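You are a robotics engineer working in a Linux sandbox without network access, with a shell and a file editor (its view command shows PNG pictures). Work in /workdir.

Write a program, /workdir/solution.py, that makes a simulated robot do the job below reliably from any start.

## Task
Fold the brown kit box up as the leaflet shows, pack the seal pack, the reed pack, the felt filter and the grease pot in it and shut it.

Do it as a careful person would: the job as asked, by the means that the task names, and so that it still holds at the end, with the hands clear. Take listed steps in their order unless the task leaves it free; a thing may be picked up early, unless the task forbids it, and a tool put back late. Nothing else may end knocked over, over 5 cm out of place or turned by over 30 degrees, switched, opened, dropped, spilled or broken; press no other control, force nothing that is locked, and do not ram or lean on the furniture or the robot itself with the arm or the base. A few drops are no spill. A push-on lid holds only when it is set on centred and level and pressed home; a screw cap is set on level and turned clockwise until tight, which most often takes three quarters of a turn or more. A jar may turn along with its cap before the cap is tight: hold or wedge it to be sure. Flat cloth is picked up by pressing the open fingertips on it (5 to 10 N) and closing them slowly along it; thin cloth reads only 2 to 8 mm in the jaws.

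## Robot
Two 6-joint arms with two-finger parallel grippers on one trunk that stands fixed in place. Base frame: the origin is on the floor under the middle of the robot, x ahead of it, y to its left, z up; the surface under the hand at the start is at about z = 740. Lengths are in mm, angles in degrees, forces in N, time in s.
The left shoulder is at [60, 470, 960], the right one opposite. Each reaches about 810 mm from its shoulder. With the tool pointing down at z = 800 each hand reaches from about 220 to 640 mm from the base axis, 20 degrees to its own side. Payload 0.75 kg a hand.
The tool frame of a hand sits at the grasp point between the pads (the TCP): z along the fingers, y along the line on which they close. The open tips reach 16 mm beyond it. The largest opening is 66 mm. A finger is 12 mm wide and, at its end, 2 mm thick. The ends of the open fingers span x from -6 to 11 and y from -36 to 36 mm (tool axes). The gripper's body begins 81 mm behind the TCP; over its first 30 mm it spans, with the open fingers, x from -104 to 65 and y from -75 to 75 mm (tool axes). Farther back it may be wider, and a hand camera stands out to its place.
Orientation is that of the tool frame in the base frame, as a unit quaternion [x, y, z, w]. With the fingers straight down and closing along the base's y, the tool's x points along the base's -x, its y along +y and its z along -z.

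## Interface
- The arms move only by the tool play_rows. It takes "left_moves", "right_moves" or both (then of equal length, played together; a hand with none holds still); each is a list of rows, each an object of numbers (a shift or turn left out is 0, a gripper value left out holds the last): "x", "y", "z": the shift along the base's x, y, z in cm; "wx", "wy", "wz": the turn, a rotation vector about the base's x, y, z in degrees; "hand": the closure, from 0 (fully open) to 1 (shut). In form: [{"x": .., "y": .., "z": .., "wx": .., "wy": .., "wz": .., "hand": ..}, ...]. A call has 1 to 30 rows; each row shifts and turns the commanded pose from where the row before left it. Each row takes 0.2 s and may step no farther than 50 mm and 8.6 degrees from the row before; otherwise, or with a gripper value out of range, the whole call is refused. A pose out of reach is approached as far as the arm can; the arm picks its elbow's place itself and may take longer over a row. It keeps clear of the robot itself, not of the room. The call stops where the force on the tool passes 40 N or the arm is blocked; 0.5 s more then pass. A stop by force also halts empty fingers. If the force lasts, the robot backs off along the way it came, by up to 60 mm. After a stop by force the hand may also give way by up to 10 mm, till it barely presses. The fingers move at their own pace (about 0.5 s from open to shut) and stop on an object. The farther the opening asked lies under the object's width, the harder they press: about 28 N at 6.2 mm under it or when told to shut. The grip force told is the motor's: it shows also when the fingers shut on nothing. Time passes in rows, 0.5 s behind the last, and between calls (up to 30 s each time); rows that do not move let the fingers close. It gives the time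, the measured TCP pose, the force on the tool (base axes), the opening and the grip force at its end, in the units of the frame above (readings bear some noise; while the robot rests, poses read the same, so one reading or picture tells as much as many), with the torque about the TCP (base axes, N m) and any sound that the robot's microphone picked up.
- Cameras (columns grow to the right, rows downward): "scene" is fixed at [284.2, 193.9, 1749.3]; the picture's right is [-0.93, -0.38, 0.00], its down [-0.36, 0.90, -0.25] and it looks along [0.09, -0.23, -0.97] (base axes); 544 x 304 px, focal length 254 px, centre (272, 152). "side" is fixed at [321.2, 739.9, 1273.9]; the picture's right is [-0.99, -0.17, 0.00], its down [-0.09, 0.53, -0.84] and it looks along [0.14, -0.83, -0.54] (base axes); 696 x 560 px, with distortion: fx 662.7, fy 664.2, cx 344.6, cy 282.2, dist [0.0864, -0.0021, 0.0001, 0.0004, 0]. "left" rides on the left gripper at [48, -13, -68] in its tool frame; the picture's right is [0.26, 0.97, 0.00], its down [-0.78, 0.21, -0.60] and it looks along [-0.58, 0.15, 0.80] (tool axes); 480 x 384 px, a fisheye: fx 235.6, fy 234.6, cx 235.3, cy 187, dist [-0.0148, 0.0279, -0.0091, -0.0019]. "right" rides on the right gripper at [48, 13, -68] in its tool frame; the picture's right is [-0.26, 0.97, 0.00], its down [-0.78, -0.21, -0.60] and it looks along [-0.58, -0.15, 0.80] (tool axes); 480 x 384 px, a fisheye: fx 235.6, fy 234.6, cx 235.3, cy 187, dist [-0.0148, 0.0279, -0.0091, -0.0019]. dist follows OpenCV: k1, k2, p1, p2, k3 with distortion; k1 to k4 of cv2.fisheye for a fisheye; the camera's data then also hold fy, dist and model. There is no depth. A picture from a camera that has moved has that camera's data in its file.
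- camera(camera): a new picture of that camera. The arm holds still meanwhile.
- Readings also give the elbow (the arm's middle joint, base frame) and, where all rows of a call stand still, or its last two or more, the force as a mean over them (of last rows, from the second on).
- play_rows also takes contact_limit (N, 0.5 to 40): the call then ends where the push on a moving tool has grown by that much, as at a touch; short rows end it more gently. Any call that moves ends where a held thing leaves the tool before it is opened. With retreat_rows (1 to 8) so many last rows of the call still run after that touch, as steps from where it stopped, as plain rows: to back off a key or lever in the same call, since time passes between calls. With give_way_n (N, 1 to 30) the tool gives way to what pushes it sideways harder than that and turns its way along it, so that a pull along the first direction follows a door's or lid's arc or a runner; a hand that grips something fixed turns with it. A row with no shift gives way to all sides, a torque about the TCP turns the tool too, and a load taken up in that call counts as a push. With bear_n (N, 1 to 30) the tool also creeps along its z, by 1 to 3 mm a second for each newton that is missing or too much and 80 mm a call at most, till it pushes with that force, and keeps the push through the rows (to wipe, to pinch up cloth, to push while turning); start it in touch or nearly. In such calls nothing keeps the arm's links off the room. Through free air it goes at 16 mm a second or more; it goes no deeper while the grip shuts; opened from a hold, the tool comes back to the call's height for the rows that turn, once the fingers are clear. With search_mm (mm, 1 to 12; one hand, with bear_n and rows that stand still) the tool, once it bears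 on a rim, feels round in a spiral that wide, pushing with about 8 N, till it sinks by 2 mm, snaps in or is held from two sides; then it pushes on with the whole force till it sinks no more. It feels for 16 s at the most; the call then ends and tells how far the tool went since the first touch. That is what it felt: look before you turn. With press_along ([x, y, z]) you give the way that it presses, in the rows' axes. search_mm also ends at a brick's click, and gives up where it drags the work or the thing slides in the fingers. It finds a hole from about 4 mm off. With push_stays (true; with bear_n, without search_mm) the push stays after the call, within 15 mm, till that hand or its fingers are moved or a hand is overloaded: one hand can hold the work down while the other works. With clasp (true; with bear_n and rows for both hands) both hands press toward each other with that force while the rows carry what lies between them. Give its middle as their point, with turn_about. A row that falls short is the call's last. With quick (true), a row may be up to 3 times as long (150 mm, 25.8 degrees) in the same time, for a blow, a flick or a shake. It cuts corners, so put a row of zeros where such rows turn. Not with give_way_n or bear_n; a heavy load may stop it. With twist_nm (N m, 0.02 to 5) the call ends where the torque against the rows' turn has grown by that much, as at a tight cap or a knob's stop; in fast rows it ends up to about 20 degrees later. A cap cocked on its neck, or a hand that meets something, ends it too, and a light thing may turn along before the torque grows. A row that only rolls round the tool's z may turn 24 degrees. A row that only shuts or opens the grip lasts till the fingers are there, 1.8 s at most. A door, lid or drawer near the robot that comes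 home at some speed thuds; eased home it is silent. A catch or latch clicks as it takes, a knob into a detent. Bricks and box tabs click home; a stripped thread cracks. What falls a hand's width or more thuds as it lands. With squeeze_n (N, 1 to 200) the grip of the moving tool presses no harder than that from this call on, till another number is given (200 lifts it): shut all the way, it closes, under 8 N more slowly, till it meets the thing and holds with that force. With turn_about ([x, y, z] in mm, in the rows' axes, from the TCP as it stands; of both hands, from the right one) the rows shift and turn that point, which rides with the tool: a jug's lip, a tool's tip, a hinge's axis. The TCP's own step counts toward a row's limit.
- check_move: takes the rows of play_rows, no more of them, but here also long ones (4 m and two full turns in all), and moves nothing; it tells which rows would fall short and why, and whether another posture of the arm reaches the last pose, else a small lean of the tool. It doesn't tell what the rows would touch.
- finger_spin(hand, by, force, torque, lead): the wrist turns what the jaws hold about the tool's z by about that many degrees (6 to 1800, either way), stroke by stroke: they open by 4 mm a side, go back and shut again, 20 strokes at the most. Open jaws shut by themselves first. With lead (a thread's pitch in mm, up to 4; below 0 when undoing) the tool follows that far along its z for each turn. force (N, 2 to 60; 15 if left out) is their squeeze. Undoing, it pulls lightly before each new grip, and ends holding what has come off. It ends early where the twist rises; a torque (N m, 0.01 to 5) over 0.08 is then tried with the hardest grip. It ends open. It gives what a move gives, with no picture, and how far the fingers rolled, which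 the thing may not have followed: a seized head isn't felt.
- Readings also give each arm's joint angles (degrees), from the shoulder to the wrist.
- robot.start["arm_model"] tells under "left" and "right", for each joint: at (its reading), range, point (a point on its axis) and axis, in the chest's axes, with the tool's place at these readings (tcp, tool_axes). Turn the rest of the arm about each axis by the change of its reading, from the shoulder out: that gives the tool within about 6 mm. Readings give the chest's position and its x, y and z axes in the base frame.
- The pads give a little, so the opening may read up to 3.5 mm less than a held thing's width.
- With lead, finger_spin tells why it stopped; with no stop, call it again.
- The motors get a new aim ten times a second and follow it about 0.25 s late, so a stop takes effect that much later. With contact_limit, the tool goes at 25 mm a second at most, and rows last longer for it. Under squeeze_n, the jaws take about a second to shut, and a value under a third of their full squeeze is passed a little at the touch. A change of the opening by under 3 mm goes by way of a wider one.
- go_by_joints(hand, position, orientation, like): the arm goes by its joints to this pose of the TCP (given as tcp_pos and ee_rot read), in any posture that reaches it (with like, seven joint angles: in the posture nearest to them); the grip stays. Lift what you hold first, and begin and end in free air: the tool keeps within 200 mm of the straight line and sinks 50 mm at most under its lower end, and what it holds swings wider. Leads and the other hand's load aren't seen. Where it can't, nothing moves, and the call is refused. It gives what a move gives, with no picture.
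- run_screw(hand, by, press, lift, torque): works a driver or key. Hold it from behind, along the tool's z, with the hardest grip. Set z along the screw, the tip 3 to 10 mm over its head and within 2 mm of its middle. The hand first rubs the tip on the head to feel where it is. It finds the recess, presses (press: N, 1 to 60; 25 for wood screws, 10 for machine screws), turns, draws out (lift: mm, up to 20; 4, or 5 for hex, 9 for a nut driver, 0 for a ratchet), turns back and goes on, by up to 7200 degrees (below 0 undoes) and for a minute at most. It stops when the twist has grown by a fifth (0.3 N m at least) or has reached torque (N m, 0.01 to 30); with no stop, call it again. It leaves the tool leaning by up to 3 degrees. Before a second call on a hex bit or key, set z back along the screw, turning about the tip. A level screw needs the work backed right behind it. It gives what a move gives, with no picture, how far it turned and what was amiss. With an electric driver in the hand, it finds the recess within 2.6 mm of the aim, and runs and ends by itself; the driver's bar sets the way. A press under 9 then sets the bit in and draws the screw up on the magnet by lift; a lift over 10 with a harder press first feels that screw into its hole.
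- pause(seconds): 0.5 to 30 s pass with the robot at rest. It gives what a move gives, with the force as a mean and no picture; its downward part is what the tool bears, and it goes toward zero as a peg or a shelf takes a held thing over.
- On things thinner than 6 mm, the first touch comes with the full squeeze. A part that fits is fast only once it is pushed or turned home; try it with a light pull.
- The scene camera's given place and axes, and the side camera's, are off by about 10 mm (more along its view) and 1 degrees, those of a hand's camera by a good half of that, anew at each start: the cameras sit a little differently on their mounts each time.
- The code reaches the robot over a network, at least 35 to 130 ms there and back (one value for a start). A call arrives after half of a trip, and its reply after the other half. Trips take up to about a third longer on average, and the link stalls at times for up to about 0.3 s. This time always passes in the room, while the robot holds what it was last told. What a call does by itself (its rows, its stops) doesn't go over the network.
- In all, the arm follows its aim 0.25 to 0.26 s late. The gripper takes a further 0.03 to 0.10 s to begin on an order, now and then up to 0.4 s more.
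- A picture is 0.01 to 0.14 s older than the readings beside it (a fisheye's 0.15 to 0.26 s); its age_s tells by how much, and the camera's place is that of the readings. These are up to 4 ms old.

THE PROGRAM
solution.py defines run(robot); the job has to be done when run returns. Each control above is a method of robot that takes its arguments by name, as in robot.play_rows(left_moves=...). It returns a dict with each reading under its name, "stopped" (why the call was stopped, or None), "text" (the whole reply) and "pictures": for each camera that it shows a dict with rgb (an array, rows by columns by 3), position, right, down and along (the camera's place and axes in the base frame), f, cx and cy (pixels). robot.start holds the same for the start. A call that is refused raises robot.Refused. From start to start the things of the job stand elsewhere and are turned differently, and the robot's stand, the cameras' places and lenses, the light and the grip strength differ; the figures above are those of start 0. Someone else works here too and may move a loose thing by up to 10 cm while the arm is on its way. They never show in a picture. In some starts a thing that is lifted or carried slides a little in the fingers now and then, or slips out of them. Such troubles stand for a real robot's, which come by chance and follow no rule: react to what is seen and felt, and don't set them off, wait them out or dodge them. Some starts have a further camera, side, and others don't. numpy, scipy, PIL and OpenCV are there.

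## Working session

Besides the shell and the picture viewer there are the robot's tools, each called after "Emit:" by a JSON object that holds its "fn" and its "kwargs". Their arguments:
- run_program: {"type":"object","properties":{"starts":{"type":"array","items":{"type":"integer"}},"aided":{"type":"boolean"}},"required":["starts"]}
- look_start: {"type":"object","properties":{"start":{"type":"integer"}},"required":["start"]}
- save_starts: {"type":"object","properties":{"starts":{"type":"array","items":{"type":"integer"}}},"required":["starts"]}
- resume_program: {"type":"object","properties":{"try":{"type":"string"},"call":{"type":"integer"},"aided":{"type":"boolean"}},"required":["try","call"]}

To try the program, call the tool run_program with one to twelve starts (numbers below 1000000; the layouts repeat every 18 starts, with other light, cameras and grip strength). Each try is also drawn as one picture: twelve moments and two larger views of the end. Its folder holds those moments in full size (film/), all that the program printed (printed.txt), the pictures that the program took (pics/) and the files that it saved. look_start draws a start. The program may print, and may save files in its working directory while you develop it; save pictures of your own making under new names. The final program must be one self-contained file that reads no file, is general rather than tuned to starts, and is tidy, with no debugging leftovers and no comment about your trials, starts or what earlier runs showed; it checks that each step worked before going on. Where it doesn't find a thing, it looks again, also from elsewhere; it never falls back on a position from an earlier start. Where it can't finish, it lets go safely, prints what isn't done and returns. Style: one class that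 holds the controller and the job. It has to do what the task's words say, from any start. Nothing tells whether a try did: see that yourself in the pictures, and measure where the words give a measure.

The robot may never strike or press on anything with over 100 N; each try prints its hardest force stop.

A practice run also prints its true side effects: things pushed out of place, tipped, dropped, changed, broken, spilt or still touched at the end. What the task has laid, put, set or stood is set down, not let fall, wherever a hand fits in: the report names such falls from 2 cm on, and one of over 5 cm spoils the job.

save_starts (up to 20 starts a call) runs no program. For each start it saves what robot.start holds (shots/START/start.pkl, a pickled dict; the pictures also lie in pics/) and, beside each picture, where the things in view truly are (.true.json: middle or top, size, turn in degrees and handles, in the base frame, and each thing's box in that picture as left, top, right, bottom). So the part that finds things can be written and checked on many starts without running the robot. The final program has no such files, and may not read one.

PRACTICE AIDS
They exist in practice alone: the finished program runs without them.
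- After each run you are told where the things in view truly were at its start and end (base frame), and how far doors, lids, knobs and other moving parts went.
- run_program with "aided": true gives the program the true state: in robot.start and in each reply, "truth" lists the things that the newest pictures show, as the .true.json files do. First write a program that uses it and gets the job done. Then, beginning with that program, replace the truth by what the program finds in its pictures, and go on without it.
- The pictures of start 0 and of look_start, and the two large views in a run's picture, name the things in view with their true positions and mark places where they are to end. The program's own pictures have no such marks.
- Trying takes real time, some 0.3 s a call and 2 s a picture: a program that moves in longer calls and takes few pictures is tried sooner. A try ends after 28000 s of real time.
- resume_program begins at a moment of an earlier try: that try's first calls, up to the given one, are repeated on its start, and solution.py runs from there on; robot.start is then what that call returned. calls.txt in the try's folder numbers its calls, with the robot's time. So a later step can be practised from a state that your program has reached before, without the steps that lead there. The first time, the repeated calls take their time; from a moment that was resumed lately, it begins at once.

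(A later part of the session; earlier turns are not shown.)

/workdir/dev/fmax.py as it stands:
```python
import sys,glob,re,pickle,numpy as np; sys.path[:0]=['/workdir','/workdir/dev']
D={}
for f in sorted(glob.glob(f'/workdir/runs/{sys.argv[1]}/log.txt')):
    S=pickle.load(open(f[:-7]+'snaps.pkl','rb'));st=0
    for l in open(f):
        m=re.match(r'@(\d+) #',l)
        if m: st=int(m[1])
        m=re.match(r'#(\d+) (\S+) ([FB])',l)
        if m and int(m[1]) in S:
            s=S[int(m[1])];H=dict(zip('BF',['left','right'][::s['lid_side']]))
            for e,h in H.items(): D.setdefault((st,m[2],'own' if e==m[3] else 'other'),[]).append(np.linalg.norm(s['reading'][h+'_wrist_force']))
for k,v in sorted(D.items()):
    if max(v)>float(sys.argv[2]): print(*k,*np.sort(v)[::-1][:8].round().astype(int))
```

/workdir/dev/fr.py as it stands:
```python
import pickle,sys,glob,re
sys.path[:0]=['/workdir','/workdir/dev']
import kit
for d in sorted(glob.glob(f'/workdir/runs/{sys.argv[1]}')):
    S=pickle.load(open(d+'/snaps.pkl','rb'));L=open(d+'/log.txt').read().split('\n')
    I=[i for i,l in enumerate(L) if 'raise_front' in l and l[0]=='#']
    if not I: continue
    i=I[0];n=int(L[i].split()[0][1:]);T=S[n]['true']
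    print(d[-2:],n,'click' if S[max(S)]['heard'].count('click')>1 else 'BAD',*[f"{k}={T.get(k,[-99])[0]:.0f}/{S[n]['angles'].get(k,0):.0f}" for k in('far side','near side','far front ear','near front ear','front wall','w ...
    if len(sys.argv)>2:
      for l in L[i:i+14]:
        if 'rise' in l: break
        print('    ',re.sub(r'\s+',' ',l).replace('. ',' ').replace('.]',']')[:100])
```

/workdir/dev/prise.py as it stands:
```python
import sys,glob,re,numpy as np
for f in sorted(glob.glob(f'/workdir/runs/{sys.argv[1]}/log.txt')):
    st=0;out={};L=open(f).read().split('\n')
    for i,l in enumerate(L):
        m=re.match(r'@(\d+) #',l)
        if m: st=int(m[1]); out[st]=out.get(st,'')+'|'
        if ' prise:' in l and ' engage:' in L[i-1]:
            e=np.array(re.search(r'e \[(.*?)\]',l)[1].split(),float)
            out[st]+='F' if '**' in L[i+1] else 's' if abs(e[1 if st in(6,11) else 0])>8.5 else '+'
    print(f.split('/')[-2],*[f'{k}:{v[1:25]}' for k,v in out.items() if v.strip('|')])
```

Emit:
{"fn": "run_program", "kwargs": {"starts": [40,42,43,50,51,52,54,56,57,66], "aided": true}}

```text
start 40: the program ran to its end; ended at 1361 s after 573 calls; force stops 0; side effects: none; picture: runs/080_start40/film.png
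truly, at the start (base frame, mm): brown kit box middle [447.0, -84.0, 741.0], turned -6.0 degrees; seal pack middle [585.0, 364.0, 750.0], turned 155.0 degrees; brown kit box inside top [447.0, -82.0, 743.0], turned -6.0 degrees; reed pack middle [652.0, 276.0, 749.0], turned 4.0 degrees; felt filter middle [620.0, -360.0, 750.0], turned 171.0 degrees; grease pot middle [415.0, -458.0, 750.0], turned 122.0 degrees; brown kit box left lid wing middle [364.0, 141.0, 741.0], turned to 0.0 degrees (shut 90.0, open 0.0); brown kit box left back ear middle [341.0, 36.0, 741.0], turned to 0.0 degrees (shut 90.0, open 0.0); brown kit box lid middle [470.0, 126.0, 741.0], turned to 0.0 degrees (shut 90.0, open 0.0); brown kit box left front ear middle [318.0, -178.0, 741.0], turned to -0.0 degrees (shut 90.0, open 0.0); brown kit box back wall middle [459.0, 24.0, 741.0], turned to -0.0 degrees (shut 90.0, open 0.0); brown kit box left side middle [329.0, -71.0, 741.0], turned to 0.0 degrees (shut 90.0, open 0.0); brown kit box lid flap middle [481.0, 224.0, 741.0], turned to 0.0 degrees (shut 90.0, open 0.0); brown kit box front wall middle [435.0, -191.0, 741.0], turned to -0.0 degrees (shut 90.0, open 0.0); brown kit box wall top middle [431.0, -221.0, 741.0], turned to -0.0 degrees (shut 90.0, open 0.0); brown kit box inner wall middle [428.0, -250.0, 741.0], turned to -0.0 degrees (shut 90.0, open 0.0)
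truly, at the end (base frame, mm): brown kit box middle [437.0, -68.0, 741.0], turned 1.0 degrees; seal pack middle [410.0, -93.0, 753.0], turned -88.0 degrees; brown kit box inside top [437.0, -67.0, 743.0], turned 1.0 degrees; reed pack middle [477.0, -93.0, 752.0], turned 90.0 degrees; felt filter middle [477.0, -28.0, 753.0], turned -98.0 degrees; grease pot middle [416.0, -27.0, 753.0], turned -146.0 degrees; brown kit box wall top middle [438.0, -147.0, 794.0], turned to 94.0 degrees (shut 90.0, open 0.0); brown kit box left front ear middle [376.0, -147.0, 767.0], turned to 89.6 degrees (shut 90.0, open 0.0); brown kit box front wall middle [438.0, -150.0, 768.0], turned to 89.5 degrees (shut 90.0, open 0.0); brown kit box inner wall middle [438.0, -143.0, 768.0], turned to 85.2 degrees (shut 90.0, open 0.0); brown kit box lid flap middle [438.0, -139.0, 768.0], turned to 86.0 degrees (shut 90.0, open 0.0); brown kit box right front ear middle [500.0, -146.0, 768.0], turned to 89.6 degrees (shut 90.0, open 0.0)
truly, parts that move: brown kit box left lid wing turns from 90 (shut) to 0 (open) degrees: 0 at the start, 0 to 160 on the way, 93.2 at the end; brown kit box left back ear turns from 90 (shut) to 0 (open) degrees: 0 at the start, -51.3 to 147.9 on the way, 89.5 at the end; brown kit box lid turns from 90 (shut) to 0 (open) degrees: 0 at the start, -1 to 93.7 on the way, 93.7 at the end; brown kit box left front ear turns from 90 (shut) to 0 (open) degrees: -0 at the start, -51.3 to 144.5 on the way, 89.6 at the end; brown kit box back wall turns from 90 (shut) to 0 (open) degrees: -0 at the start, -0.5 to 90.5 on the way, 87.7 at the end; brown kit box left side turns from 90 (shut) to 0 (open) degrees: 0 at the start, 0 to 152.6 on the way, 91.2 at the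 end; brown kit box lid flap turns from 90 (shut) to 0 (open) degrees: 0 at the start, 0 to 124.4 on the way, 86 at the end; brown kit box front wall turns from 90 (shut) to 0 (open) degrees: -0 at the start, -0 to 90.5 on the way, 89.5 at the end

start 42: the program ran to its end; ended at 1012 s after 424 calls; force stops 0; side effects: none; picture: runs/080_start42/film.png
truly, at the start (base frame, mm): brown kit box middle [435.0, 17.0, 741.0], turned -9.0 degrees; seal pack middle [593.0, 388.0, 750.0], turned 161.0 degrees; brown kit box inside top [436.0, 19.0, 743.0], turned -9.0 degrees; reed pack middle [331.0, 405.0, 749.0], turned 2.0 degrees; felt filter middle [650.0, -237.0, 750.0], turned 83.0 degrees; grease pot middle [589.0, -352.0, 750.0], turned -14.0 degrees; brown kit box lid flap middle [482.0, 323.0, 741.0], turned to 0.0 degrees (shut 90.0, open 0.0); brown kit box lid middle [467.0, 226.0, 741.0], turned to 0.0 degrees (shut 90.0, open 0.0); brown kit box left lid wing middle [361.0, 245.0, 741.0], turned to 0.0 degrees (shut 90.0, open 0.0); brown kit box right lid wing middle [574.0, 213.0, 741.0], turned to 0.0 degrees (shut 90.0, open 0.0); brown kit box back wall middle [452.0, 124.0, 741.0], turned to -0.0 degrees (shut 90.0, open 0.0); brown kit box left back ear middle [335.0, 141.0, 741.0], turned to 0.0 degrees (shut 90.0, open 0.0); brown kit box right back ear middle [568.0, 106.0, 741.0], turned to 0.0 degrees (shut 90.0, open 0.0); brown kit box left front ear middle [303.0, -72.0, 741.0], turned to -0.0 degrees (shut 90.0, open 0.0); brown kit box inner wall middle [410.0, -149.0, 741.0], turned to -0.0 degrees (shut 90.0, open 0.0); brown kit box wall top middle [415.0, -120.0, 741.0], turned to -0.0 degrees (shut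 90.0, open 0.0)
truly, at the end (base frame, mm): brown kit box middle [428.0, -55.0, 741.0], turned 0.0 degrees; seal pack middle [593.0, 388.0, 750.0], turned 161.0 degrees; brown kit box inside top [428.0, -53.0, 743.0], turned 0.0 degrees; reed pack middle [331.0, 405.0, 749.0], turned 2.0 degrees; felt filter middle [503.0, -413.0, 750.0], turned 85.0 degrees; grease pot middle [589.0, -352.0, 750.0], turned -14.0 degrees; brown kit box lid flap middle [427.0, 255.0, 742.0], turned to 0.0 degrees (shut 90.0, open 0.0); brown kit box wall top middle [429.0, -169.0, 787.0], turned to 34.3 degrees (shut 90.0, open 0.0); brown kit box inner wall middle [429.0, -144.0, 798.0], turned to 76.9 degrees (shut 90.0, open 0.0); brown kit box left lid wing middle [320.0, 159.0, 742.0], turned to 0.1 degrees (shut 90.0, open 0.0); brown kit box front wall middle [429.0, -153.0, 763.0], turned to 52.2 degrees (shut 90.0, open 0.0); brown kit box left front ear middle [367.0, -134.0, 768.0], turned to 88.1 degrees (shut 90.0, open 0.0); brown kit box lid middle [427.0, 156.0, 742.0], turned to -0.3 degrees (shut 90.0, open 0.0); brown kit box right front ear middle [491.0, -134.0, 768.0], turned to 87.1 degrees (shut 90.0, open 0.0); brown kit box right lid wing middle [535.0, 160.0, 742.0], turned to 0.1 degrees (shut 90.0, open 0.0)
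truly, parts that move: brown kit box lid flap turns from 90 (shut) to 0 (open) degrees: 0 at the start, 0 to 0 on the way, 0 at the end; brown kit box lid turns from 90 (shut) to 0 (open) degrees: 0 at the start, -0.5 to 0.1 on the way, -0.3 at the end; brown kit box left lid wing turns from 90 (shut) to 0 (open) degrees: 0 at the start, 0 to 0.1 on the way, 0.1 at the end; brown kit box right lid wing turns from 90 (shut) to 0 (open) degrees: 0 at the start, 0 to 0.2 on the way, 0.1 at the end; brown kit box back wall turns from 90 (shut) to 0 (open) degrees: -0 at the start, -0.2 to 2 on the way, 0.2 at the end; brown kit box left back ear turns from 90 (shut) to 0 (open) degrees: 0 at the start, -55.3 to 0.1 on the way, -28.9 at the end; brown kit box right back ear turns from 90 (shut) to 0 (open) degrees: 0 at the start, -70 to 0.1 on the way, -39.1 at the end; brown kit box left front ear turns from 90 (shut) to 0 (open) degrees: -0 at the start, -55.4 to 146.8 on the way, 88.1 at the end

start 43: the program ran to its end; ended at 1461 s after 604 calls; force stops 0; side effects: none; picture: runs/080_start43/film.png
truly, at the start (base frame, mm): brown kit box middle [435.0, -75.0, 741.0], turned 10.0 degrees; seal pack middle [565.0, 282.0, 750.0], turned 82.0 degrees; brown kit box inside top [434.0, -73.0, 743.0], turned 10.0 degrees; reed pack middle [446.0, 356.0, 749.0], turned -64.0 degrees; felt filter middle [305.0, -371.0, 750.0], turned -73.0 degrees; grease pot middle [277.0, -254.0, 750.0], turned -39.0 degrees; brown kit box left lid wing middle [290.0, 117.0, 741.0], turned to 0.0 degrees (shut 90.0, open 0.0); brown kit box lid middle [396.0, 133.0, 741.0], turned to 0.0 degrees (shut 90.0, open 0.0); brown kit box lid flap middle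 [379.0, 230.0, 741.0], turned to 0.0 degrees (shut 90.0, open 0.0); brown kit box left back ear middle [299.0, 9.0, 741.0], turned to 0.0 degrees (shut 90.0, open 0.0); brown kit box back wall middle [415.0, 32.0, 741.0], turned to -0.0 degrees (shut 90.0, open 0.0); brown kit box left front ear middle [338.0, -202.0, 741.0], turned to -0.0 degrees (shut 90.0, open 0.0); brown kit box front wall middle [454.0, -181.0, 741.0], turned to -0.0 degrees (shut 90.0, open 0.0); brown kit box right lid wing middle [502.0, 156.0, 741.0], turned to 0.0 degrees (shut 90.0, open 0.0); brown kit box wall top middle [460.0, -211.0, 741.0], turned to -0.0 degrees (shut 90.0, open 0.0); brown kit box inner wall middle [465.0, -240.0, 741.0], turned to -0.0 degrees (shut 90.0, open 0.0)
truly, at the end (base frame, mm): brown kit box middle [426.0, -73.0, 741.0], turned -1.0 degrees; seal pack middle [397.0, -96.0, 753.0], turned 89.0 degrees; brown kit box inside top [426.0, -71.0, 743.0], turned -1.0 degrees; reed pack middle [464.0, -99.0, 752.0], turned 88.0 degrees; felt filter middle [469.0, -34.0, 753.0], turned 14.0 degrees; grease pot middle [405.0, -34.0, 753.0], turned 48.0 degrees; brown kit box wall top middle [424.0, -151.0, 794.0], turned to 93.8 degrees (shut 90.0, open 0.0); brown kit box left front ear middle [363.0, -150.0, 767.0], turned to 89.6 degrees (shut 90.0, open 0.0); brown kit box front wall middle [424.0, -155.0, 768.0], turned to 89.5 degrees (shut 90.0, open 0.0); brown kit box inner wall middle [425.0, -148.0, 768.0], turned to 85.4 degrees (shut 90.0, open 0.0); brown kit box lid flap middle [425.0, -143.0, 769.0], turned to 86.3 degrees (shut 90.0, open 0.0); brown kit box right front ear middle [487.0, -152.0, 768.0], turned to 89.6 degrees (shut 90.0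, open 0.0)
truly, parts that move: brown kit box left lid wing turns from 90 (shut) to 0 (open) degrees: 0 at the start, 0 to 159.2 on the way, 94 at the end; brown kit box lid turns from 90 (shut) to 0 (open) degrees: 0 at the start, -1 to 93.6 on the way, 93.5 at the end; brown kit box lid flap turns from 90 (shut) to 0 (open) degrees: 0 at the start, 0 to 123.8 on the way, 86.3 at the end; brown kit box left back ear turns from 90 (shut) to 0 (open) degrees: 0 at the start, -48.3 to 146.4 on the way, 89.5 at the end; brown kit box back wall turns from 90 (shut) to 0 (open) degrees: -0 at the start, -0.3 to 90.5 on the way, 87.7 at the end; brown kit box left front ear turns from 90 (shut) to 0 (open) degrees: -0 at the start, -48.4 to 141.2 on the way, 89.6 at the end; brown kit box front wall turns from 90 (shut) to 0 (open) degrees: -0 at the start, -0.2 to 90.5 on the way, 89.5 at the end; brown kit box right lid wing turns from 90 (shut) to 0 (open) degrees: 0 at the start, 0 to 166.3 on the way, 99.3 at the end

start 50: the program ran to its end; ended at 1468 s after 603 calls; force stops 0; side effects: none; picture: runs/080_start50/film.png
truly, at the start (base frame, mm): brown kit box middle [461.0, -44.0, 741.0], turned 0.0 degrees; seal pack middle [652.0, 192.0, 750.0], turned 137.0 degrees; brown kit box inside top [461.0, -42.0, 743.0], turned 0.0 degrees; reed pack middle [373.0, 323.0, 749.0], turned -170.0 degrees; felt filter middle [489.0, -421.0, 750.0], turned -141.0 degrees; grease pot middle [291.0, -277.0, 750.0], turned -31.0 degrees; brown kit box left front ear middle [343.0, -152.0, 741.0], turned to -0.0 degrees (shut 90.0, open 0.0); brown kit box left side middle [343.0, -44.0, 741.0], turned to 0.0 degrees (shut 90.0, open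 0.0); brown kit box front wall middle [461.0, -152.0, 741.0], turned to -0.0 degrees (shut 90.0, open 0.0); brown kit box wall top middle [461.0, -182.0, 741.0], turned to -0.0 degrees (shut 90.0, open 0.0); brown kit box inner wall middle [462.0, -211.0, 741.0], turned to -0.0 degrees (shut 90.0, open 0.0); brown kit box left back ear middle [343.0, 63.0, 741.0], turned to 0.0 degrees (shut 90.0, open 0.0); brown kit box left lid wing middle [353.0, 171.0, 741.0], turned to 0.0 degrees (shut 90.0, open 0.0); brown kit box back wall middle [461.0, 64.0, 741.0], turned to -0.0 degrees (shut 90.0, open 0.0); brown kit box lid middle [461.0, 167.0, 741.0], turned to 0.0 degrees (shut 90.0, open 0.0); brown kit box right front ear middle [579.0, -151.0, 741.0], turned to -0.0 degrees (shut 90.0, open 0.0)
truly, at the end (base frame, mm): brown kit box middle [425.0, -65.0, 741.0], turned 0.0 degrees; seal pack middle [396.0, -94.0, 753.0], turned -90.0 degrees; brown kit box inside top [425.0, -63.0, 743.0], turned 0.0 degrees; reed pack middle [466.0, -95.0, 752.0], turned -89.0 degrees; felt filter middle [465.0, -26.0, 753.0], turned -51.0 degrees; grease pot middle [403.0, -28.0, 753.0], turned 61.0 degrees; brown kit box wall top middle [425.0, -143.0, 794.0], turned to 93.9 degrees (shut 90.0, open 0.0); brown kit box left front ear middle [364.0, -144.0, 768.0], turned to 89.6 degrees (shut 90.0, open 0.0); brown kit box front wall middle [425.0, -147.0, 768.0], turned to 89.5 degrees (shut 90.0, open 0.0); brown kit box inner wall middle [425.0, -140.0, 768.0], turned to 85.3 degrees (shut 90.0, open 0.0); brown kit box lid flap middle [425.0, -135.0, 772.0], turned to 87.2 degrees (shut 90.0, open 0.0); brown kit box right front ear middle [488.0, -143.0, 768.0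], turned to 89.6 degrees (shut 90.0, open 0.0)
truly, parts that move: brown kit box left front ear turns from 90 (shut) to 0 (open) degrees: -0 at the start, -56.6 to 141.2 on the way, 89.6 at the end; brown kit box left side turns from 90 (shut) to 0 (open) degrees: 0 at the start, 0 to 154.2 on the way, 90.9 at the end; brown kit box front wall turns from 90 (shut) to 0 (open) degrees: -0 at the start, -0.6 to 90.6 on the way, 89.5 at the end; brown kit box wall top turns from 90 (shut) to 0 (open) degrees: -0 at the start, -0 to 96.8 on the way, 93.9 at the end; brown kit box inner wall turns from 90 (shut) to 0 (open) degrees: -0 at the start, -0 to 109.4 on the way, 85.3 at the end; brown kit box left back ear turns from 90 (shut) to 0 (open) degrees: 0 at the start, -56.5 to 147.1 on the way, 89.5 at the end; brown kit box left lid wing turns from 90 (shut) to 0 (open) degrees: 0 at the start, 0 to 160.8 on the way, 92.9 at the end; brown kit box back wall turns from 90 (shut) to 0 (open) degrees: -0 at the start, -0.1 to 90.5 on the way, 87.7 at the end

start 51: the program ran to its end; ended at 1462 s after 595 calls; force stops 0; side effects: none; picture: runs/080_start51/film.png
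truly, at the start (base frame, mm): brown kit box middle [470.0, 70.0, 741.0], turned -178.0 degrees; seal pack middle [543.0, 387.0, 750.0], turned -98.0 degrees; brown kit box inside top [470.0, 68.0, 743.0], turned -178.0 degrees; reed pack middle [656.0, 502.0, 749.0], turned -177.0 degrees; felt filter middle [705.0, -194.0, 750.0], turned 151.0 degrees; grease pot middle [441.0, -320.0, 750.0], turned -157.0 degrees; brown kit box right back ear middle [355.0, -42.0, 741.0], turned to 0.0 degrees (shut 90.0, open 0.0); brown kit box right lid wing middle [369.0, -148.0, 741.0], turned to 0.0 degrees (shut 90.0, open 0.0); brown kit box right side middle [351.0, 66.0, 741.0], turned to 0.0 degrees (shut 90.0, open 0.0); brown kit box back wall middle [473.0, -39.0, 741.0], turned to -0.0 degrees (shut 90.0, open 0.0); brown kit box lid middle [476.0, -142.0, 741.0], turned to 0.0 degrees (shut 90.0, open 0.0); brown kit box lid flap middle [480.0, -240.0, 741.0], turned to 0.0 degrees (shut 90.0, open 0.0); brown kit box right front ear middle [348.0, 173.0, 741.0], turned to -0.0 degrees (shut 90.0, open 0.0); brown kit box inner wall middle [464.0, 237.0, 741.0], turned to -0.0 degrees (shut 90.0, open 0.0); brown kit box left back ear middle [591.0, -34.0, 741.0], turned to 0.0 degrees (shut 90.0, open 0.0); brown kit box wall top middle [465.0, 208.0, 741.0], turned to -0.0 degrees (shut 90.0, open 0.0)
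truly, at the end (base frame, mm): brown kit box middle [423.0, 60.0, 741.0], turned -179.0 degrees; seal pack middle [452.0, 84.0, 753.0], turned 92.0 degrees; brown kit box inside top [423.0, 58.0, 743.0], turned -179.0 degrees; reed pack middle [384.0, 88.0, 752.0], turned 90.0 degrees; felt filter middle [384.0, 19.0, 753.0], turned 62.0 degrees; grease pot middle [447.0, 20.0, 753.0], turned 117.0 degrees; brown kit box wall top middle [423.0, 138.0, 794.0], turned to 94.0 degrees (shut 90.0, open 0.0); brown kit box right front ear middle [361.0, 137.0, 768.0], turned to 89.6 degrees (shut 90.0, open 0.0); brown kit box front wall middle [423.0, 141.0, 768.0], turned to 89.5 degrees (shut 90.0, open 0.0); brown kit box inner wall middle [423.0, 134.0, 768.0], turned to 85.3 degrees (shut 90.0, open 0.0); brown kit box lid flap middle [423.0, 130.0, 772.0], turned to 87.2 degrees (shut 90.0, open 0.0); brown kit box left front ear middle [485.0, 139.0, 768.0], turned to 89.6 degrees (shut 90.0, open 0.0)
truly, parts that move: brown kit box right back ear turns from 90 (shut) to 0 (open) degrees: 0 at the start, -60.7 to 145.9 on the way, 89.5 at the end; brown kit box right lid wing turns from 90 (shut) to 0 (open) degrees: 0 at the start, 0 to 162.2 on the way, 93.2 at the end; brown kit box right side turns from 90 (shut) to 0 (open) degrees: 0 at the start, 0 to 155.4 on the way, 90.2 at the end; brown kit box back wall turns from 90 (shut) to 0 (open) degrees: -0 at the start, -0.3 to 90.5 on the way, 87.6 at the end; brown kit box lid turns from 90 (shut) to 0 (open) degrees: 0 at the start, -0.7 to 92.5 on the way, 92.5 at the end; brown kit box lid flap turns from 90 (shut) to 0 (open) degrees: 0 at the start, 0 to 126.5 on the way, 87.2 at the end; brown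 kit box right front ear turns from 90 (shut) to 0 (open) degrees: -0 at the start, -60.8 to 144.7 on the way, 89.6 at the end; brown kit box inner wall turns from 90 (shut) to 0 (open) degrees: -0 at the start, -0 to 110 on the way, 85.3 at the end

start 52: the program ran to its end; ended at 1067 s after 473 calls; force stops 1, the hardest at 40 N; side effects: none; picture: runs/080_start52/film.png
truly, at the start (base frame, mm): brown kit box middle [490.0, -49.0, 741.0], turned 9.0 degrees; seal pack middle [655.0, 361.0, 750.0], turned -167.0 degrees; brown kit box inside top [490.0, -47.0, 743.0], turned 9.0 degrees; reed pack middle [536.0, 344.0, 749.0], turned -92.0 degrees; felt filter middle [443.0, -321.0, 750.0], turned 115.0 degrees; grease pot middle [339.0, -278.0, 750.0], turned 98.0 degrees; brown kit box left lid wing middle [349.0, 145.0, 741.0], turned to 0.0 degrees (shut 90.0, open 0.0); brown kit box left back ear middle [356.0, 38.0, 741.0], turned to 0.0 degrees (shut 90.0, open 0.0); brown kit box lid middle [455.0, 160.0, 741.0], turned to 0.0 degrees (shut 90.0, open 0.0); brown kit box back wall middle [472.0, 58.0, 741.0], turned to -0.0 degrees (shut 90.0, open 0.0); brown kit box lid flap middle [439.0, 257.0, 741.0], turned to 0.0 degrees (shut 90.0, open 0.0); brown kit box left front ear middle [391.0, -174.0, 741.0], turned to -0.0 degrees (shut 90.0, open 0.0); brown kit box left side middle [373.0, -68.0, 741.0], turned to 0.0 degrees (shut 90.0, open 0.0); brown kit box right lid wing middle [561.0, 180.0, 741.0], turned to 0.0 degrees (shut 90.0, open 0.0); brown kit box front wall middle [508.0, -156.0, 741.0], turned to -0.0 degrees (shut 90.0, open 0.0); brown kit box right back ear middle [589.0, 77.0, 741.0], turned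 to 0.0 degrees (shut 90.0, open 0.0)
truly, at the end (base frame, mm): brown kit box middle [414.0, -60.0, 741.0], turned -1.0 degrees; seal pack middle [581.0, 440.0, 750.0], turned -167.0 degrees; brown kit box inside top [414.0, -58.0, 743.0], turned -1.0 degrees; reed pack middle [580.0, 334.0, 749.0], turned -92.0 degrees; felt filter middle [502.0, -339.0, 750.0], turned 115.0 degrees; grease pot middle [336.0, -339.0, 750.0], turned 99.0 degrees; brown kit box lid flap middle [420.0, 250.0, 742.0], turned to 0.0 degrees (shut 90.0, open 0.0); brown kit box wall top middle [411.0, -174.0, 787.0], turned to 34.3 degrees (shut 90.0, open 0.0); brown kit box inner wall middle [412.0, -149.0, 797.0], turned to 77.7 degrees (shut 90.0, open 0.0); brown kit box left lid wing middle [311.0, 157.0, 742.0], turned to 0.0 degrees (shut 90.0, open 0.0); brown kit box front wall middle [412.0, -158.0, 763.0], turned to 52.2 degrees (shut 90.0, open 0.0); brown kit box left front ear middle [350.0, -138.0, 768.0], turned to 87.4 degrees (shut 90.0, open 0.0); brown kit box lid middle [418.0, 151.0, 742.0], turned to -0.3 degrees (shut 90.0, open 0.0); brown kit box right front ear middle [474.0, -140.0, 767.0], turned to 88.4 degrees (shut 90.0, open 0.0); brown kit box right lid wing middle [526.0, 152.0, 742.0], turned to 0.1 degrees (shut 90.0, open 0.0)
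truly, parts that move: brown kit box left lid wing turns from 90 (shut) to 0 (open) degrees: 0 at the start, 0 to 0 on the way, 0 at the end; brown kit box left back ear turns from 90 (shut) to 0 (open) degrees: 0 at the start, -52.7 to 0.1 on the way, -27.3 at the end; brown kit box lid turns from 90 (shut) to 0 (open) degrees: 0 at the start, -0.4 to 0 on the way, -0.3 at the end; brown kit box back wall turns from 90 (shut) to 0 (open) degrees: -0 at the start, -0 to 2.2 on the way, 0.2 at the end; brown kit box lid flap turns from 90 (shut) to 0 (open) degrees: 0 at the start, 0 to 0 on the way, 0 at the end; brown kit box left front ear turns from 90 (shut) to 0 (open) degrees: -0 at the start, -52.7 to 143.4 on the way, 87.4 at the end; brown kit box left side turns from 90 (shut) to 0 (open) degrees: 0 at the start, 0 to 153 on the way, 90 at the end; brown kit box right lid wing turns from 90 (shut) to 0 (open) degrees: 0 at the start, 0 to 0.1 on the way, 0.1 at the end

start 54: the program ran to its end; ended at 1427 s after 598 calls; force stops 0; side effects: none; picture: runs/080_start54/film.png
truly, at the start (base frame, mm): brown kit box middle [449.0, 33.0, 741.0], turned 168.0 degrees; seal pack middle [344.0, 286.0, 750.0], turned -65.0 degrees; brown kit box inside top [448.0, 31.0, 743.0], turned 168.0 degrees; reed pack middle [499.0, 286.0, 749.0], turned -170.0 degrees; felt filter middle [575.0, -433.0, 750.0], turned 25.0 degrees; grease pot middle [417.0, -387.0, 750.0], turned -102.0 degrees; brown kit box lid middle [406.0, -174.0, 741.0], turned to 0.0 degrees (shut 90.0, open 0.0); brown kit box lid flap middle [386.0, -271.0, 741.0], turned to 0.0 degrees (shut 90.0, open 0.0); brown kit box right lid wing middle [300.0, -156.0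, 741.0], turned to 0.0 degrees (shut 90.0, open 0.0); brown kit box right side middle [333.0, 56.0, 741.0], turned to 0.0 degrees (shut 90.0, open 0.0); brown kit box back wall middle [427.0, -74.0, 741.0], turned to -0.0 degrees (shut 90.0, open 0.0); brown kit box left lid wing middle [511.0, -199.0, 741.0], turned to 0.0 degrees (shut 90.0, open 0.0); brown kit box right front ear middle [355.0, 162.0, 741.0], turned to -0.0 degrees (shut 90.0, open 0.0); brown kit box right back ear middle [311.0, -49.0, 741.0], turned to 0.0 degrees (shut 90.0, open 0.0); brown kit box left back ear middle [543.0, -97.0, 741.0], turned to 0.0 degrees (shut 90.0, open 0.0); brown kit box front wall middle [470.0, 139.0, 741.0], turned to -0.0 degrees (shut 90.0, open 0.0)
truly, at the end (base frame, mm): brown kit box middle [429.0, 64.0, 741.0], turned -179.0 degrees; seal pack middle [459.0, 91.0, 753.0], turned -84.0 degrees; brown kit box inside top [429.0, 63.0, 743.0], turned -179.0 degrees; reed pack middle [390.0, 92.0, 752.0], turned 91.0 degrees; felt filter middle [392.0, 24.0, 753.0], turned -65.0 degrees; grease pot middle [455.0, 27.0, 753.0], turned 169.0 degrees; brown kit box wall top middle [428.0, 143.0, 794.0], turned to 93.9 degrees (shut 90.0, open 0.0); brown kit box right front ear middle [366.0, 142.0, 768.0], turned to 89.6 degrees (shut 90.0, open 0.0); brown kit box front wall middle [427.0, 146.0, 768.0], turned to 89.5 degrees (shut 90.0, open 0.0); brown kit box inner wall middle [428.0, 139.0, 768.0], turned to 85.3 degrees (shut 90.0, open 0.0); brown kit box lid flap middle [428.0, 135.0, 771.0], turned to 86.8 degrees (shut 90.0, open 0.0); brown kit box left front ear middle [489.0, 144.0, 768.0], turned to 89.6 degrees (shut 90.0, open 0.0)
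truly, parts that move: brown kit box lid turns from 90 (shut) to 0 (open) degrees: 0 at the start, -0.8 to 93 on the way, 93 at the end; brown kit box lid flap turns from 90 (shut) to 0 (open) degrees: 0 at the start, 0 to 124.2 on the way, 86.8 at the end; brown kit box right lid wing turns from 90 (shut) to 0 (open) degrees: 0 at the start, 0 to 158.8 on the way, 92.6 at the end; brown kit box right side turns from 90 (shut) to 0 (open) degrees: 0 at the start, 0 to 153.9 on the way, 90.9 at the end; brown kit box back wall turns from 90 (shut) to 0 (open) degrees: -0 at the start, -0.4 to 90.5 on the way, 87.7 at the end; brown kit box left lid wing turns from 90 (shut) to 0 (open) degrees: 0 at the start, 0 to 166.9 on the way, 99.7 at the end; brown kit box right front ear turns from 90 (shut) to 0 (open) degrees: -0 at the start, -55.6 to 147.2 on the way, 89.6 at the end; brown kit box right back ear turns from 90 (shut) to 0 (open) degrees: 0 at the start, -55.6 to 147.6 on the way, 89.5 at the end

start 56: the program ran to its end; ended at 1420 s after 605 calls; force stops 0; side effects: none; picture: runs/080_start56/film.png
truly, at the start (base frame, mm): brown kit box middle [423.0, 137.0, 741.0], turned 15.0 degrees; seal pack middle [637.0, 420.0, 750.0], turned 41.0 degrees; brown kit box inside top [423.0, 138.0, 743.0], turned 15.0 degrees; reed pack middle [538.0, 430.0, 749.0], turned -24.0 degrees; felt filter middle [304.0, -209.0, 750.0], turned -97.0 degrees; grease pot middle [460.0, -230.0, 750.0], turned 149.0 degrees; brown kit box left front ear middle [338.0, 2.0, 741.0], turned to -0.0 degrees (shut 90.0, open 0.0); brown kit box back wall middle [395.0, 241.0, 741.0], turned to -0.0 degrees (shut 90.0, open 0.0); brown kit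 box left back ear middle [281.0, 209.0, 741.0], turned to 0.0 degrees (shut 90.0, open 0.0); brown kit box lid middle [368.0, 341.0, 741.0], turned to 0.0 degrees (shut 90.0, open 0.0); brown kit box left lid wing middle [263.0, 315.0, 741.0], turned to 0.0 degrees (shut 90.0, open 0.0); brown kit box left side middle [309.0, 106.0, 741.0], turned to 0.0 degrees (shut 90.0, open 0.0); brown kit box wall top middle [460.0, 3.0, 741.0], turned to -0.0 degrees (shut 90.0, open 0.0); brown kit box front wall middle [452.0, 32.0, 741.0], turned to -0.0 degrees (shut 90.0, open 0.0); brown kit box inner wall middle [468.0, -25.0, 741.0], turned to -0.0 degrees (shut 90.0, open 0.0); brown kit box right back ear middle [509.0, 272.0, 741.0], turned to 0.0 degrees (shut 90.0, open 0.0)
truly, at the end (base frame, mm): brown kit box middle [435.0, -62.0, 741.0], turned -1.0 degrees; seal pack middle [404.0, -88.0, 753.0], turned 90.0 degrees; brown kit box inside top [435.0, -61.0, 743.0], turned -1.0 degrees; reed pack middle [472.0, -88.0, 752.0], turned 89.0 degrees; felt filter middle [475.0, -20.0, 753.0], turned -9.0 degrees; grease pot middle [416.0, -22.0, 753.0], turned -121.0 degrees; brown kit box wall top middle [434.0, -141.0, 794.0], turned to 94.1 degrees (shut 90.0, open 0.0); brown kit box left front ear middle [372.0, -140.0, 767.0], turned to 89.6 degrees (shut 90.0, open 0.0); brown kit box front wall middle [434.0, -144.0, 768.0], turned to 89.5 degrees (shut 90.0, open 0.0); brown kit box inner wall middle [434.0, -137.0, 768.0], turned to 85.1 degrees (shut 90.0, open 0.0); brown kit box lid flap middle [434.0, -133.0, 772.0], turned to 87.1 degrees (shut 90.0, open 0.0); brown kit box right front ear middle [496.0, -142.0, 768.0], turned to 89.6 degrees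 (shut 90.0, open 0.0)
truly, parts that move: brown kit box left front ear turns from 90 (shut) to 0 (open) degrees: -0 at the start, -49.3 to 143.5 on the way, 89.6 at the end; brown kit box back wall turns from 90 (shut) to 0 (open) degrees: -0 at the start, -0.3 to 90.5 on the way, 87.7 at the end; brown kit box left back ear turns from 90 (shut) to 0 (open) degrees: 0 at the start, -49.2 to 146.3 on the way, 89.5 at the end; brown kit box lid turns from 90 (shut) to 0 (open) degrees: 0 at the start, -0.8 to 92.6 on the way, 92.6 at the end; brown kit box left lid wing turns from 90 (shut) to 0 (open) degrees: 0 at the start, 0 to 160.3 on the way, 93.7 at the end; brown kit box left side turns from 90 (shut) to 0 (open) degrees: 0 at the start, 0 to 152.1 on the way, 91.2 at the end; brown kit box wall top turns from 90 (shut) to 0 (open) degrees: -0 at the start, -1 to 97.9 on the way, 94.1 at the end; brown kit box front wall turns from 90 (shut) to 0 (open) degrees: -0 at the start, -0 to 90.9 on the way, 89.5 at the end

start 57: the program ran to its end; ended at 1442 s after 608 calls; force stops 0; side effects: none; picture: runs/080_start57/film.png
truly, at the start (base frame, mm): brown kit box middle [424.0, -60.0, 741.0], turned 18.0 degrees; seal pack middle [586.0, 332.0, 750.0], turned 160.0 degrees; brown kit box inside top [424.0, -58.0, 743.0], turned 18.0 degrees; reed pack middle [347.0, 329.0, 749.0], turned 14.0 degrees; felt filter middle [335.0, -308.0, 750.0], turned 102.0 degrees; grease pot middle [501.0, -331.0, 750.0], turned -69.0 degrees; brown kit box lid middle [359.0, 141.0, 741.0], turned to -0.0 degrees (shut 90.0, open 0.0); brown kit box lid flap middle [329.0, 235.0, 741.0], turned to 0.0 degrees (shut 90.0, open 0.0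); brown kit box right lid wing middle [460.0, 177.0, 741.0], turned to 0.0 degrees (shut 90.0, open 0.0); brown kit box left lid wing middle [256.0, 111.0, 741.0], turned to 0.0 degrees (shut 90.0, open 0.0); brown kit box back wall middle [391.0, 43.0, 741.0], turned to -0.0 degrees (shut 90.0, open 0.0); brown kit box right back ear middle [503.0, 79.0, 741.0], turned to 0.0 degrees (shut 90.0, open 0.0); brown kit box left side middle [312.0, -96.0, 741.0], turned to 0.0 degrees (shut 90.0, open 0.0); brown kit box left front ear middle [345.0, -199.0, 741.0], turned to -0.0 degrees (shut 90.0, open 0.0); brown kit box left back ear middle [279.0, 6.0, 741.0], turned to 0.0 degrees (shut 90.0, open 0.0); brown kit box front wall middle [457.0, -163.0, 741.0], turned to -0.0 degrees (shut 90.0, open 0.0)
truly, at the end (base frame, mm): brown kit box middle [424.0, -70.0, 741.0], turned -1.0 degrees; seal pack middle [395.0, -94.0, 753.0], turned -91.0 degrees; brown kit box inside top [424.0, -68.0, 743.0], turned -1.0 degrees; reed pack middle [463.0, -95.0, 752.0], turned 89.0 degrees; felt filter middle [466.0, -26.0, 753.0], turned -168.0 degrees; grease pot middle [407.0, -27.0, 753.0], turned 19.0 degrees; brown kit box wall top middle [422.0, -148.0, 794.0], turned to 93.4 degrees (shut 90.0, open 0.0); brown kit box left front ear middle [361.0, -147.0, 767.0], turned to 89.6 degrees (shut 90.0, open 0.0); brown kit box front wall middle [422.0, -152.0, 768.0], turned to 89.5 degrees (shut 90.0, open 0.0); brown kit box inner wall middle [422.0, -145.0, 768.0], turned to 85.8 degrees (shut 90.0, open 0.0); brown kit box lid flap middle [422.0, -140.0, 767.0], turned to 85.4 degrees (shut 90.0, open 0.0); brown kit box right front ear middle [485.0, -150.0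, 768.0], turned to 89.6 degrees (shut 90.0, open 0.0)
truly, parts that move: brown kit box lid turns from 90 (shut) to 0 (open) degrees: -0 at the start, -0.9 to 94.6 on the way, 94.4 at the end; brown kit box lid flap turns from 90 (shut) to 0 (open) degrees: 0 at the start, 0 to 125.1 on the way, 85.4 at the end; brown kit box right lid wing turns from 90 (shut) to 0 (open) degrees: 0 at the start, 0 to 169.3 on the way, 100.7 at the end; brown kit box left lid wing turns from 90 (shut) to 0 (open) degrees: 0 at the start, 0 to 158.7 on the way, 93.4 at the end; brown kit box back wall turns from 90 (shut) to 0 (open) degrees: -0 at the start, -0.5 to 90.5 on the way, 87.8 at the end; brown kit box right back ear turns from 90 (shut) to 0 (open) degrees: 0 at the start, -70.6 to 142 on the way, 89.5 at the end; brown kit box left side turns from 90 (shut) to 0 (open) degrees: 0 at the start, 0 to 154.8 on the way, 91.2 at the end; brown kit box left front ear turns from 90 (shut) to 0 (open) degrees: -0 at the start, -58.9 to 146.2 on the way, 89.6 at the end

start 66: the program ran to its end; ended at 1383 s after 579 calls; force stops 0; side effects: none; picture: runs/080_start66/film.png
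truly, at the start (base frame, mm): brown kit box middle [409.0, -28.0, 741.0], turned -171.0 degrees; seal pack middle [495.0, 354.0, 750.0], turned -125.0 degrees; brown kit box inside top [409.0, -30.0, 743.0], turned -171.0 degrees; reed pack middle [653.0, 356.0, 749.0], turned -38.0 degrees; felt filter middle [459.0, -431.0, 750.0], turned 19.0 degrees; grease pot middle [387.0, -447.0, 750.0], turned -8.0 degrees; brown kit box wall top middle [388.0, 108.0, 741.0], turned to -0.0 degrees (shut 90.0, open 0.0); brown kit box inner wall middle [383.0, 137.0, 741.0], turned to -0.0 degrees (shut 90.0, open 0.0); brown kit box front wall middle [392.0, 79.0, 741.0], turned to -0.0 degrees (shut 90.0, open 0.0); brown kit box right front ear middle [276.0, 59.0, 741.0], turned to -0.0 degrees (shut 90.0, open 0.0); brown kit box right lid wing middle [337.0, -257.0, 741.0], turned to 0.0 degrees (shut 90.0, open 0.0); brown kit box right side middle [292.0, -47.0, 741.0], turned to 0.0 degrees (shut 90.0, open 0.0); brown kit box lid middle [442.0, -237.0, 741.0], turned to 0.0 degrees (shut 90.0, open 0.0); brown kit box right back ear middle [309.0, -153.0, 741.0], turned to 0.0 degrees (shut 90.0, open 0.0); brown kit box left front ear middle [509.0, 96.0, 741.0], turned to -0.0 degrees (shut 90.0, open 0.0); brown kit box back wall middle [426.0, -135.0, 741.0], turned to -0.0 degrees (shut 90.0, open 0.0)
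truly, at the end (base frame, mm): brown kit box middle [434.0, 69.0, 741.0], turned -180.0 degrees; seal pack middle [462.0, 96.0, 753.0], turned 89.0 degrees; brown kit box inside top [434.0, 68.0, 743.0], turned -180.0 degrees; reed pack middle [395.0, 98.0, 752.0], turned 89.0 degrees; felt filter middle [394.0, 30.0, 753.0], turned -70.0 degrees; grease pot middle [454.0, 32.0, 753.0], turned -96.0 degrees; brown kit box wall top middle [434.0, 148.0, 794.0], turned to 94.0 degrees (shut 90.0, open 0.0); brown kit box right front ear middle [372.0, 148.0, 767.0], turned to 89.6 degrees (shut 90.0, open 0.0); brown kit box front wall middle [434.0, 151.0, 768.0], turned to 89.5 degrees (shut 90.0, open 0.0); brown kit box inner wall middle [434.0, 144.0, 768.0], turned to 85.2 degrees (shut 90.0, open 0.0); brown kit box lid flap middle [434.0, 140.0, 770.0], turned to 86.5 degrees (shut 90.0, open 0.0); brown kit box left front ear middle [496.0, 148.0, 768.0], turned to 89.6 degrees (shut 90.0, open 0.0)
truly, parts that move: brown kit box wall top turns from 90 (shut) to 0 (open) degrees: -0 at the start, -0 to 96.7 on the way, 94 at the end; brown kit box inner wall turns from 90 (shut) to 0 (open) degrees: -0 at the start, -0 to 109.4 on the way, 85.2 at the end; brown kit box front wall turns from 90 (shut) to 0 (open) degrees: -0 at the start, -0.1 to 90.7 on the way, 89.5 at the end; brown kit box right front ear turns from 90 (shut) to 0 (open) degrees: -0 at the start, -48.6 to 143.5 on the way, 89.6 at the end; brown kit box right lid wing turns from 90 (shut) to 0 (open) degrees: 0 at the start, 0 to 160.9 on the way, 93.5 at the end; brown kit box right side turns from 90 (shut) to 0 (open) degrees: 0 at the start, 0 to 151.9 on the way, 91.1 at the end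; brown kit box lid turns from 90 (shut) to 0 (open) degrees: 0 at the start, -1 to 93.2 on the way, 93.2 at the end; brown kit box right back ear turns from 90 (shut) to 0 (open) degrees: 0 at the start, -48.6 to 146.6 on the way, 89.5 at the end
```

```bash
cd /workdir; ./Q 080; for d in runs/080_*; do grep -E "@  box.*\] (far|near) wing" $d/log.txt | sed 's/.*\] //' | head -3 | tr '\n' ';' | cut -c1-70; done; echo; python3 dev/fmax.py '080*' 30; python3 dev/prise.py '080*'
```

```text
40: DONE;
42: fold_front:965 check_fold:807 # 263;roll the front wall in: the front wall stands at 51 degrees;fold_front:965 check_fold:807 # 291;roll the front wall in: the front wall stands at 52 degrees;fold_front:965 check_fold:807 # 316;roll the front wall in: the front wall stands at 52 degrees;fold_front:965 check_fold:807 # 343;roll the front wall in: the front wall stands at 53 degrees;fold_front:965 check_fold:807 # 368;roll the front wall in: the front wall stands at 53 degrees;fold_front:965 check_fold:807 # 393;roll the front wall in: the front wall stands at 52 degrees;fold_front:965 check_fold:807 # 418;roll the front wall in: the front wall stands at 53 degrees;Not done: roll the front wall in, turn in the far back ear, turn in the near back ear, fold the far wing, fold;
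43: DONE;
50: DONE;
51: DONE;
52: fold_side:921 fold_up:892 prise:882 # 153;fold up one side: row 1 (right hand) at 40 N ;fold_front:965 check_fold:807 # 312;roll the front wall in: the front wall stands at 53 degrees;fold_front:965 check_fold:807 # 339;roll the front wall in: the front wall stands at 52 degrees;fold_front:965 check_fold:807 # 363;roll the front wall in: the front wall stands at 52 degrees;fold_front:965 check_fold:807 # 389;roll the front wall in: the front wall stands at 53 degrees;fold_front:965 check_fold:807 # 414;roll the front wall in: the front wall stands at 52 degrees;fold_front:965 check_fold:807 # 442;roll the front wall in: the front wall stands at 52 degrees;fold_front:965 check_fold:807 # 467;roll the front wall in: the front wall stands at 51 degrees;Not done: roll the front wall in, turn in the far back ear, turn in the near back ear, fold the far wing, fold;
54: DONE;
56: DONE;
57: DONE;
66: DONE;
far wing 101/99;near wing 97/96;
far wing 102/100;near wing 97/95;
far wing 105/102;near wing 97/96;
far wing 100/100;near wing 96/97;
far wing 103/100;near wing 97/95;
far wing 105/104;near wing 97/96;
far wing 103/102;near wing 97/95;
far wing 105/101;near wing 97/96;

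2 engage:873 own 39 39 38 35 35 34 34 32
2 fold_up:896 own 32 30 27 27 26 25 24 23
2 hold:815 own 30 25 25 24 23 22 22 20
6 engage:873 own 37 33 30 30 29 29 28 28
10 engage:873 own 32 32 31 29 27 25 25 25
11 engage:873 own 33 32 31 29 29 28 28 26
11 hold:815 own 33 25 22 22 21 19 19 19
11 travel:632 other 31 24 22 21 20 20 20 19
11 travel:634 other 30 25 22 21 21 21 20 19
080_start40 2:+ 3:+ 6:+ 9:+ 10:+ 11:+
080_start42 2:+ 3:+ 6:sss||||||
080_start43 2:+ 3:+ 6:s+ 9:+ 10:+ 11:s+
080_start50 2:+ 3:+ 6:sss 9:+ 10:+ 11:sss
080_start51 2:+ 3:+ 6:sss 9:+ 10:+ 11:+
080_start52 2:|+ 3:+ 6:+||||||
080_start54 2:+ 3:+ 6:sss 9:+ 10:+ 11:+
080_start56 2:+ 3:+ 6:+ 9:+ 10:+ 11:+
080_start57 2:+ 3:+ 6:sss 9:+ 10:+ 11:sss
080_start66 2:+ 3:+ 6:+ 9:+ 10:+ 11:+
```

```bash
cd /workdir && python3 dev/fr.py '080*' | sed 's/far side.*front wall/fw/' | cut -c1-110; for r in 078 080; do for d in runs/${r}_*; do echo "${d##*start} $(grep -m1 raise_front $d/log.txt | sed -E 's/ +/ /g; s/.* F //') $(grep -A1 -m1 raise_front $d/log.txt | grep '>>' | sed 's/.*\]//') |$(grep -A1 -m1 roll_front $d/log.txt | grep '>>' | sed 's/.*\]//')"; done; done | sed 's/front wall/fw/g; s/wall top/t/g; s/inner wall/tot/g' | cut -c1-170; ./T 080 42 243 258 'travel|raise|roll|hook|hold';  ./T 080 52 148 153; ./T 080 52 292 306 'travel|raise|roll|hook|hold'
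```

```text
40 234 click fw=4/1 wall top=21/0 inner wall=22/30 [-3.1 -1.2 -0.9
42 247 BAD fw=5/0 wall top=1/0 inner wall=26/31 [7.  1.7 0.5
43 260 click fw=7/3 wall top=16/0 inner wall=17/22 [0.8 5.  1. 
50 261 click fw=11/5 wall top=4/0 inner wall=15/27 [ 5.4 -0.8 -0.5
51 262 click fw=6/3 wall top=7/0 inner wall=23/28 [6.8 7.3 1. 
52 291 BAD fw=2/-0 wall top=4/0 inner wall=27/29 [6.5 3.6 0.2
54 263 click fw=8/5 wall top=1/0 inner wall=18/27 [ 2.8 -0.2 -0.4
56 268 click fw=7/4 wall top=1/0 inner wall=21/25 [-2.5 -1.6 -0.7
57 245 click fw=9/9 wall top=1/0 inner wall=19/20 [6.5 5.1 0.3
66 235 click fw=5/1 wall top=5/0 inner wall=24/29 [-2.9 -2.  -0.1
31 [ 2. -100. 53.] e [ 1.6 -2. -0.3] f [-7. -7. 5.] g46.2  tot 32, near front ear 89, t 12, fw 83, near side 87, far front ear 89, | tot 154, t 97, fw 89, far side 90, ne
36 [ 4. -98. 56.] e [4.2 1.9 1.9] f [-6. -6. 5.] g48.2  tot 28, t 5, fw 88, near front ear 90, | tot 160, t 97, fw 89, far side 90,
37 [ 1. -99. 59.] e [ 1.1 -1.1 5.5] f [-7. -6. 5.] g47.1  tot 28, t 23, far front ear 89, fw 82, near side 90, far side 86, near front ear 89, | tot 154, t 96, far front 
38 [ 6. -97. 59.] e [5.5 0.9 4.8] f [-6. -6. 6.] g47.1  far front ear 89, fw 82, near front ear 89, t 11, tot 41, | far side 90, far front ear 90, fw 90, t 97, tot 159,
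39 [ 5. -97. 61.] e [4.6 0.6 7. ] f [-6. -5. 6.] g49.7  near front ear 89, tot 42, t 12, fw 80, near side 89, far front ear 89, | near front ear 90, tot 157, t 97, fw 89,
41 [ 1. -96. 56.] e [0.6 1.4 2.6] f [-6. -5. 5.] g47.4  tot 30, t 14, far front ear 89, fw 86, near front ear 90, | tot 154, t 98, fw 90, far side 90,
44 [ 2. -98. 58.] e [2.1 2.5 3.6] f [-5. -6. 5.] g48.1  tot 33, t 6, near front ear 89, fw 82, far front ear 89, | tot 159, t 97, fw 90, near side 90, far side 90,
45 [ 4. -98. 57.] e [4.4 0.1 3. ] f [-7. -6. 6.] g46.4  tot 37, t 9, near front ear 89, fw 83, near side 89, far front ear 89, | tot 159, t 97, fw 90, near side 90, far s
46 [ 6. -102. 62.] e [ 6.3 -0.8 7.1] f [-6. -6. 6.] g47.9  near front ear 88, tot 58, t 49, fw 67, near side 88, far front ear 87, | near front ear 90, tot 151, t 97, fw 
47 [ 2. -97. 60.] e [2.4 1.9 6. ] f [-6. -7. 7.] g47.9  tot 49, t 10, fw 78, near front ear 89, far front ear 88, | tot 156, t 94, fw 89, near front ear 90, far front ear
48 [ 2. -98. 56.] e [1.8 0.1 2.1] f [-8. -7. 6.] g46.8  tot 35, t 8, fw 84, far front ear 89, near front ear 89, near side 88, | tot 160, t 97, fw 89, far side 90, near s
53 [ 1. -100. 56.] e [1.1 0.1 1.2] f [-6. -6. 7.] g47.7  tot 30, near side 87, near front ear 89, fw 83, t 16, far front ear 89, | tot 153, near side 90, far side 90, fw 
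40 [ 5. -100. 57.] e [ 4.7 -1.7 3.2] f [-5. -5. 6.] g49.8  |
42 [ 3. -96. 57.] e [3. 1.3 3.7] f [-5. -6. 7.] g51.0  |
43 [ 4. -103. 55.] e [ 4.3 -2.7 1.1] f [-8. -5. 5.] g46.9  |
50 [ 4. -100. 56.] e [ 3.8 -0.9 2.1] f [-6. -6. 5.] g47.5  |
51 [ 3. -98. 56.] e [2.8 0.4 1.9] f [-8. -6. 5.] g47.8  |
52 [ 3. -100. 59.] e [ 3. -1.8 5. ] f [-6. -5. 6.] g50.3  |
54 [ 2. -97. 55.] e [1.5 1.4 0.5] f [-8. -5. 6.] g47.8  |
56 [ 4. -100. 58.] e [ 3.7 -0.3 3.4] f [-6. -5. 5.] g48.0  |
57 [ -1. -98. 57.] e [-0.6 3. 2.4] f [-7. -5. 4.] g48.3  |
66 [ 4. -96. 55.] e [4.4 2. 0.7] f [-7. -7. 5.] g50.2  |
#244 hold:815 B [2 53 6] e [1.7 0.9 1.3] f [0 -1 12] g0.0
#245 travel:632 F [-2 -218 90] e [-2.3 4.5 -0.5] f [4 0 3] g0.0
#246 travel:634 F [-1 -219 23] e [-1 3.4 -0.1] f [-7 -0 4] g0.0
#247 raise_front:993 F [3 -96 57] e [3 1.3 3.7] f [-5 -6 7] g51.0
#251 roll_front:1007 F [-2 -73 20] e [-1.8 -0.7 0.7] f [-12 -13 10] g23.1
#252 hook_tabs:1016 F [-0 -80 15] e [-0.3 -1.7 0.7] f [6 5 -7] g9.2
#253 hook_tabs:1021 F [0 -81 6] e [0.2 -2.7 -1.3] f [-2 -0 12] g8.8
#254 hook_tabs:1022 F [-1 -82 3] e [-1.4 -4.2 -4.3] f [-5 -5 8] g35.4
#148 hold:815 B [1 -2 7] e [1.1 -1.8 1.7] f [5 1 22] g0.0
#149 travel:632 F [-119 -40 91] e [1.2 -1.1 0.9] f [-7 -4 2] g65.5
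#150 travel:634 F [-121 -39 30] e [-0.8 -0.8 0.3] f [2 0 3] g65.5
#151 engage:870 F [-119 -39 7] e [0.5 -0 2 ] f [-6 -6 10] g65.9
#152 engage:873 F [-112 -37 7] e [-1.8 1.4 2.2] f [-33 -12 17] g66.2
 range right [36.9 35.6 99.7 44.2 36 68.7] [37.2 38.5 100.9 48.4 38.9 73.7]
#153 prise:882 F [-113 -38 6] e [0 0 0] f [-3 -3 3] g65.9
 ** ['FORCE right row 1
@ at fold_side:921 fold_up:892 prise:882 go:588 move:585 play:570 # 153
@ PRINT Trying to fold up one side: a move was stopped: FORCE right row 1
#298 roll_front:1007 F [-1 -72 18] e [-1.1 0.2 -1.3] f [-6 -7 6] g22.6
#300 hook_tabs:1016 F [-2 -79 14] e [-1.9 -1.2 0.3] f [6 7 -9] g8.1
#301 hook_tabs:1021 F [-1 -80 9] e [-0.8 -1.6 2 ] f [-2 -1 14] g8.9
#302 hook_tabs:1021 F [-2 -79 6] e [-1.9 -1.4 -1 ] f [2 3 7] g9.2
#303 hook_tabs:1022 F [-2 -80 4] e [-2.4 -1.9 -2.7] f [-2 -1 4] g35.9
```

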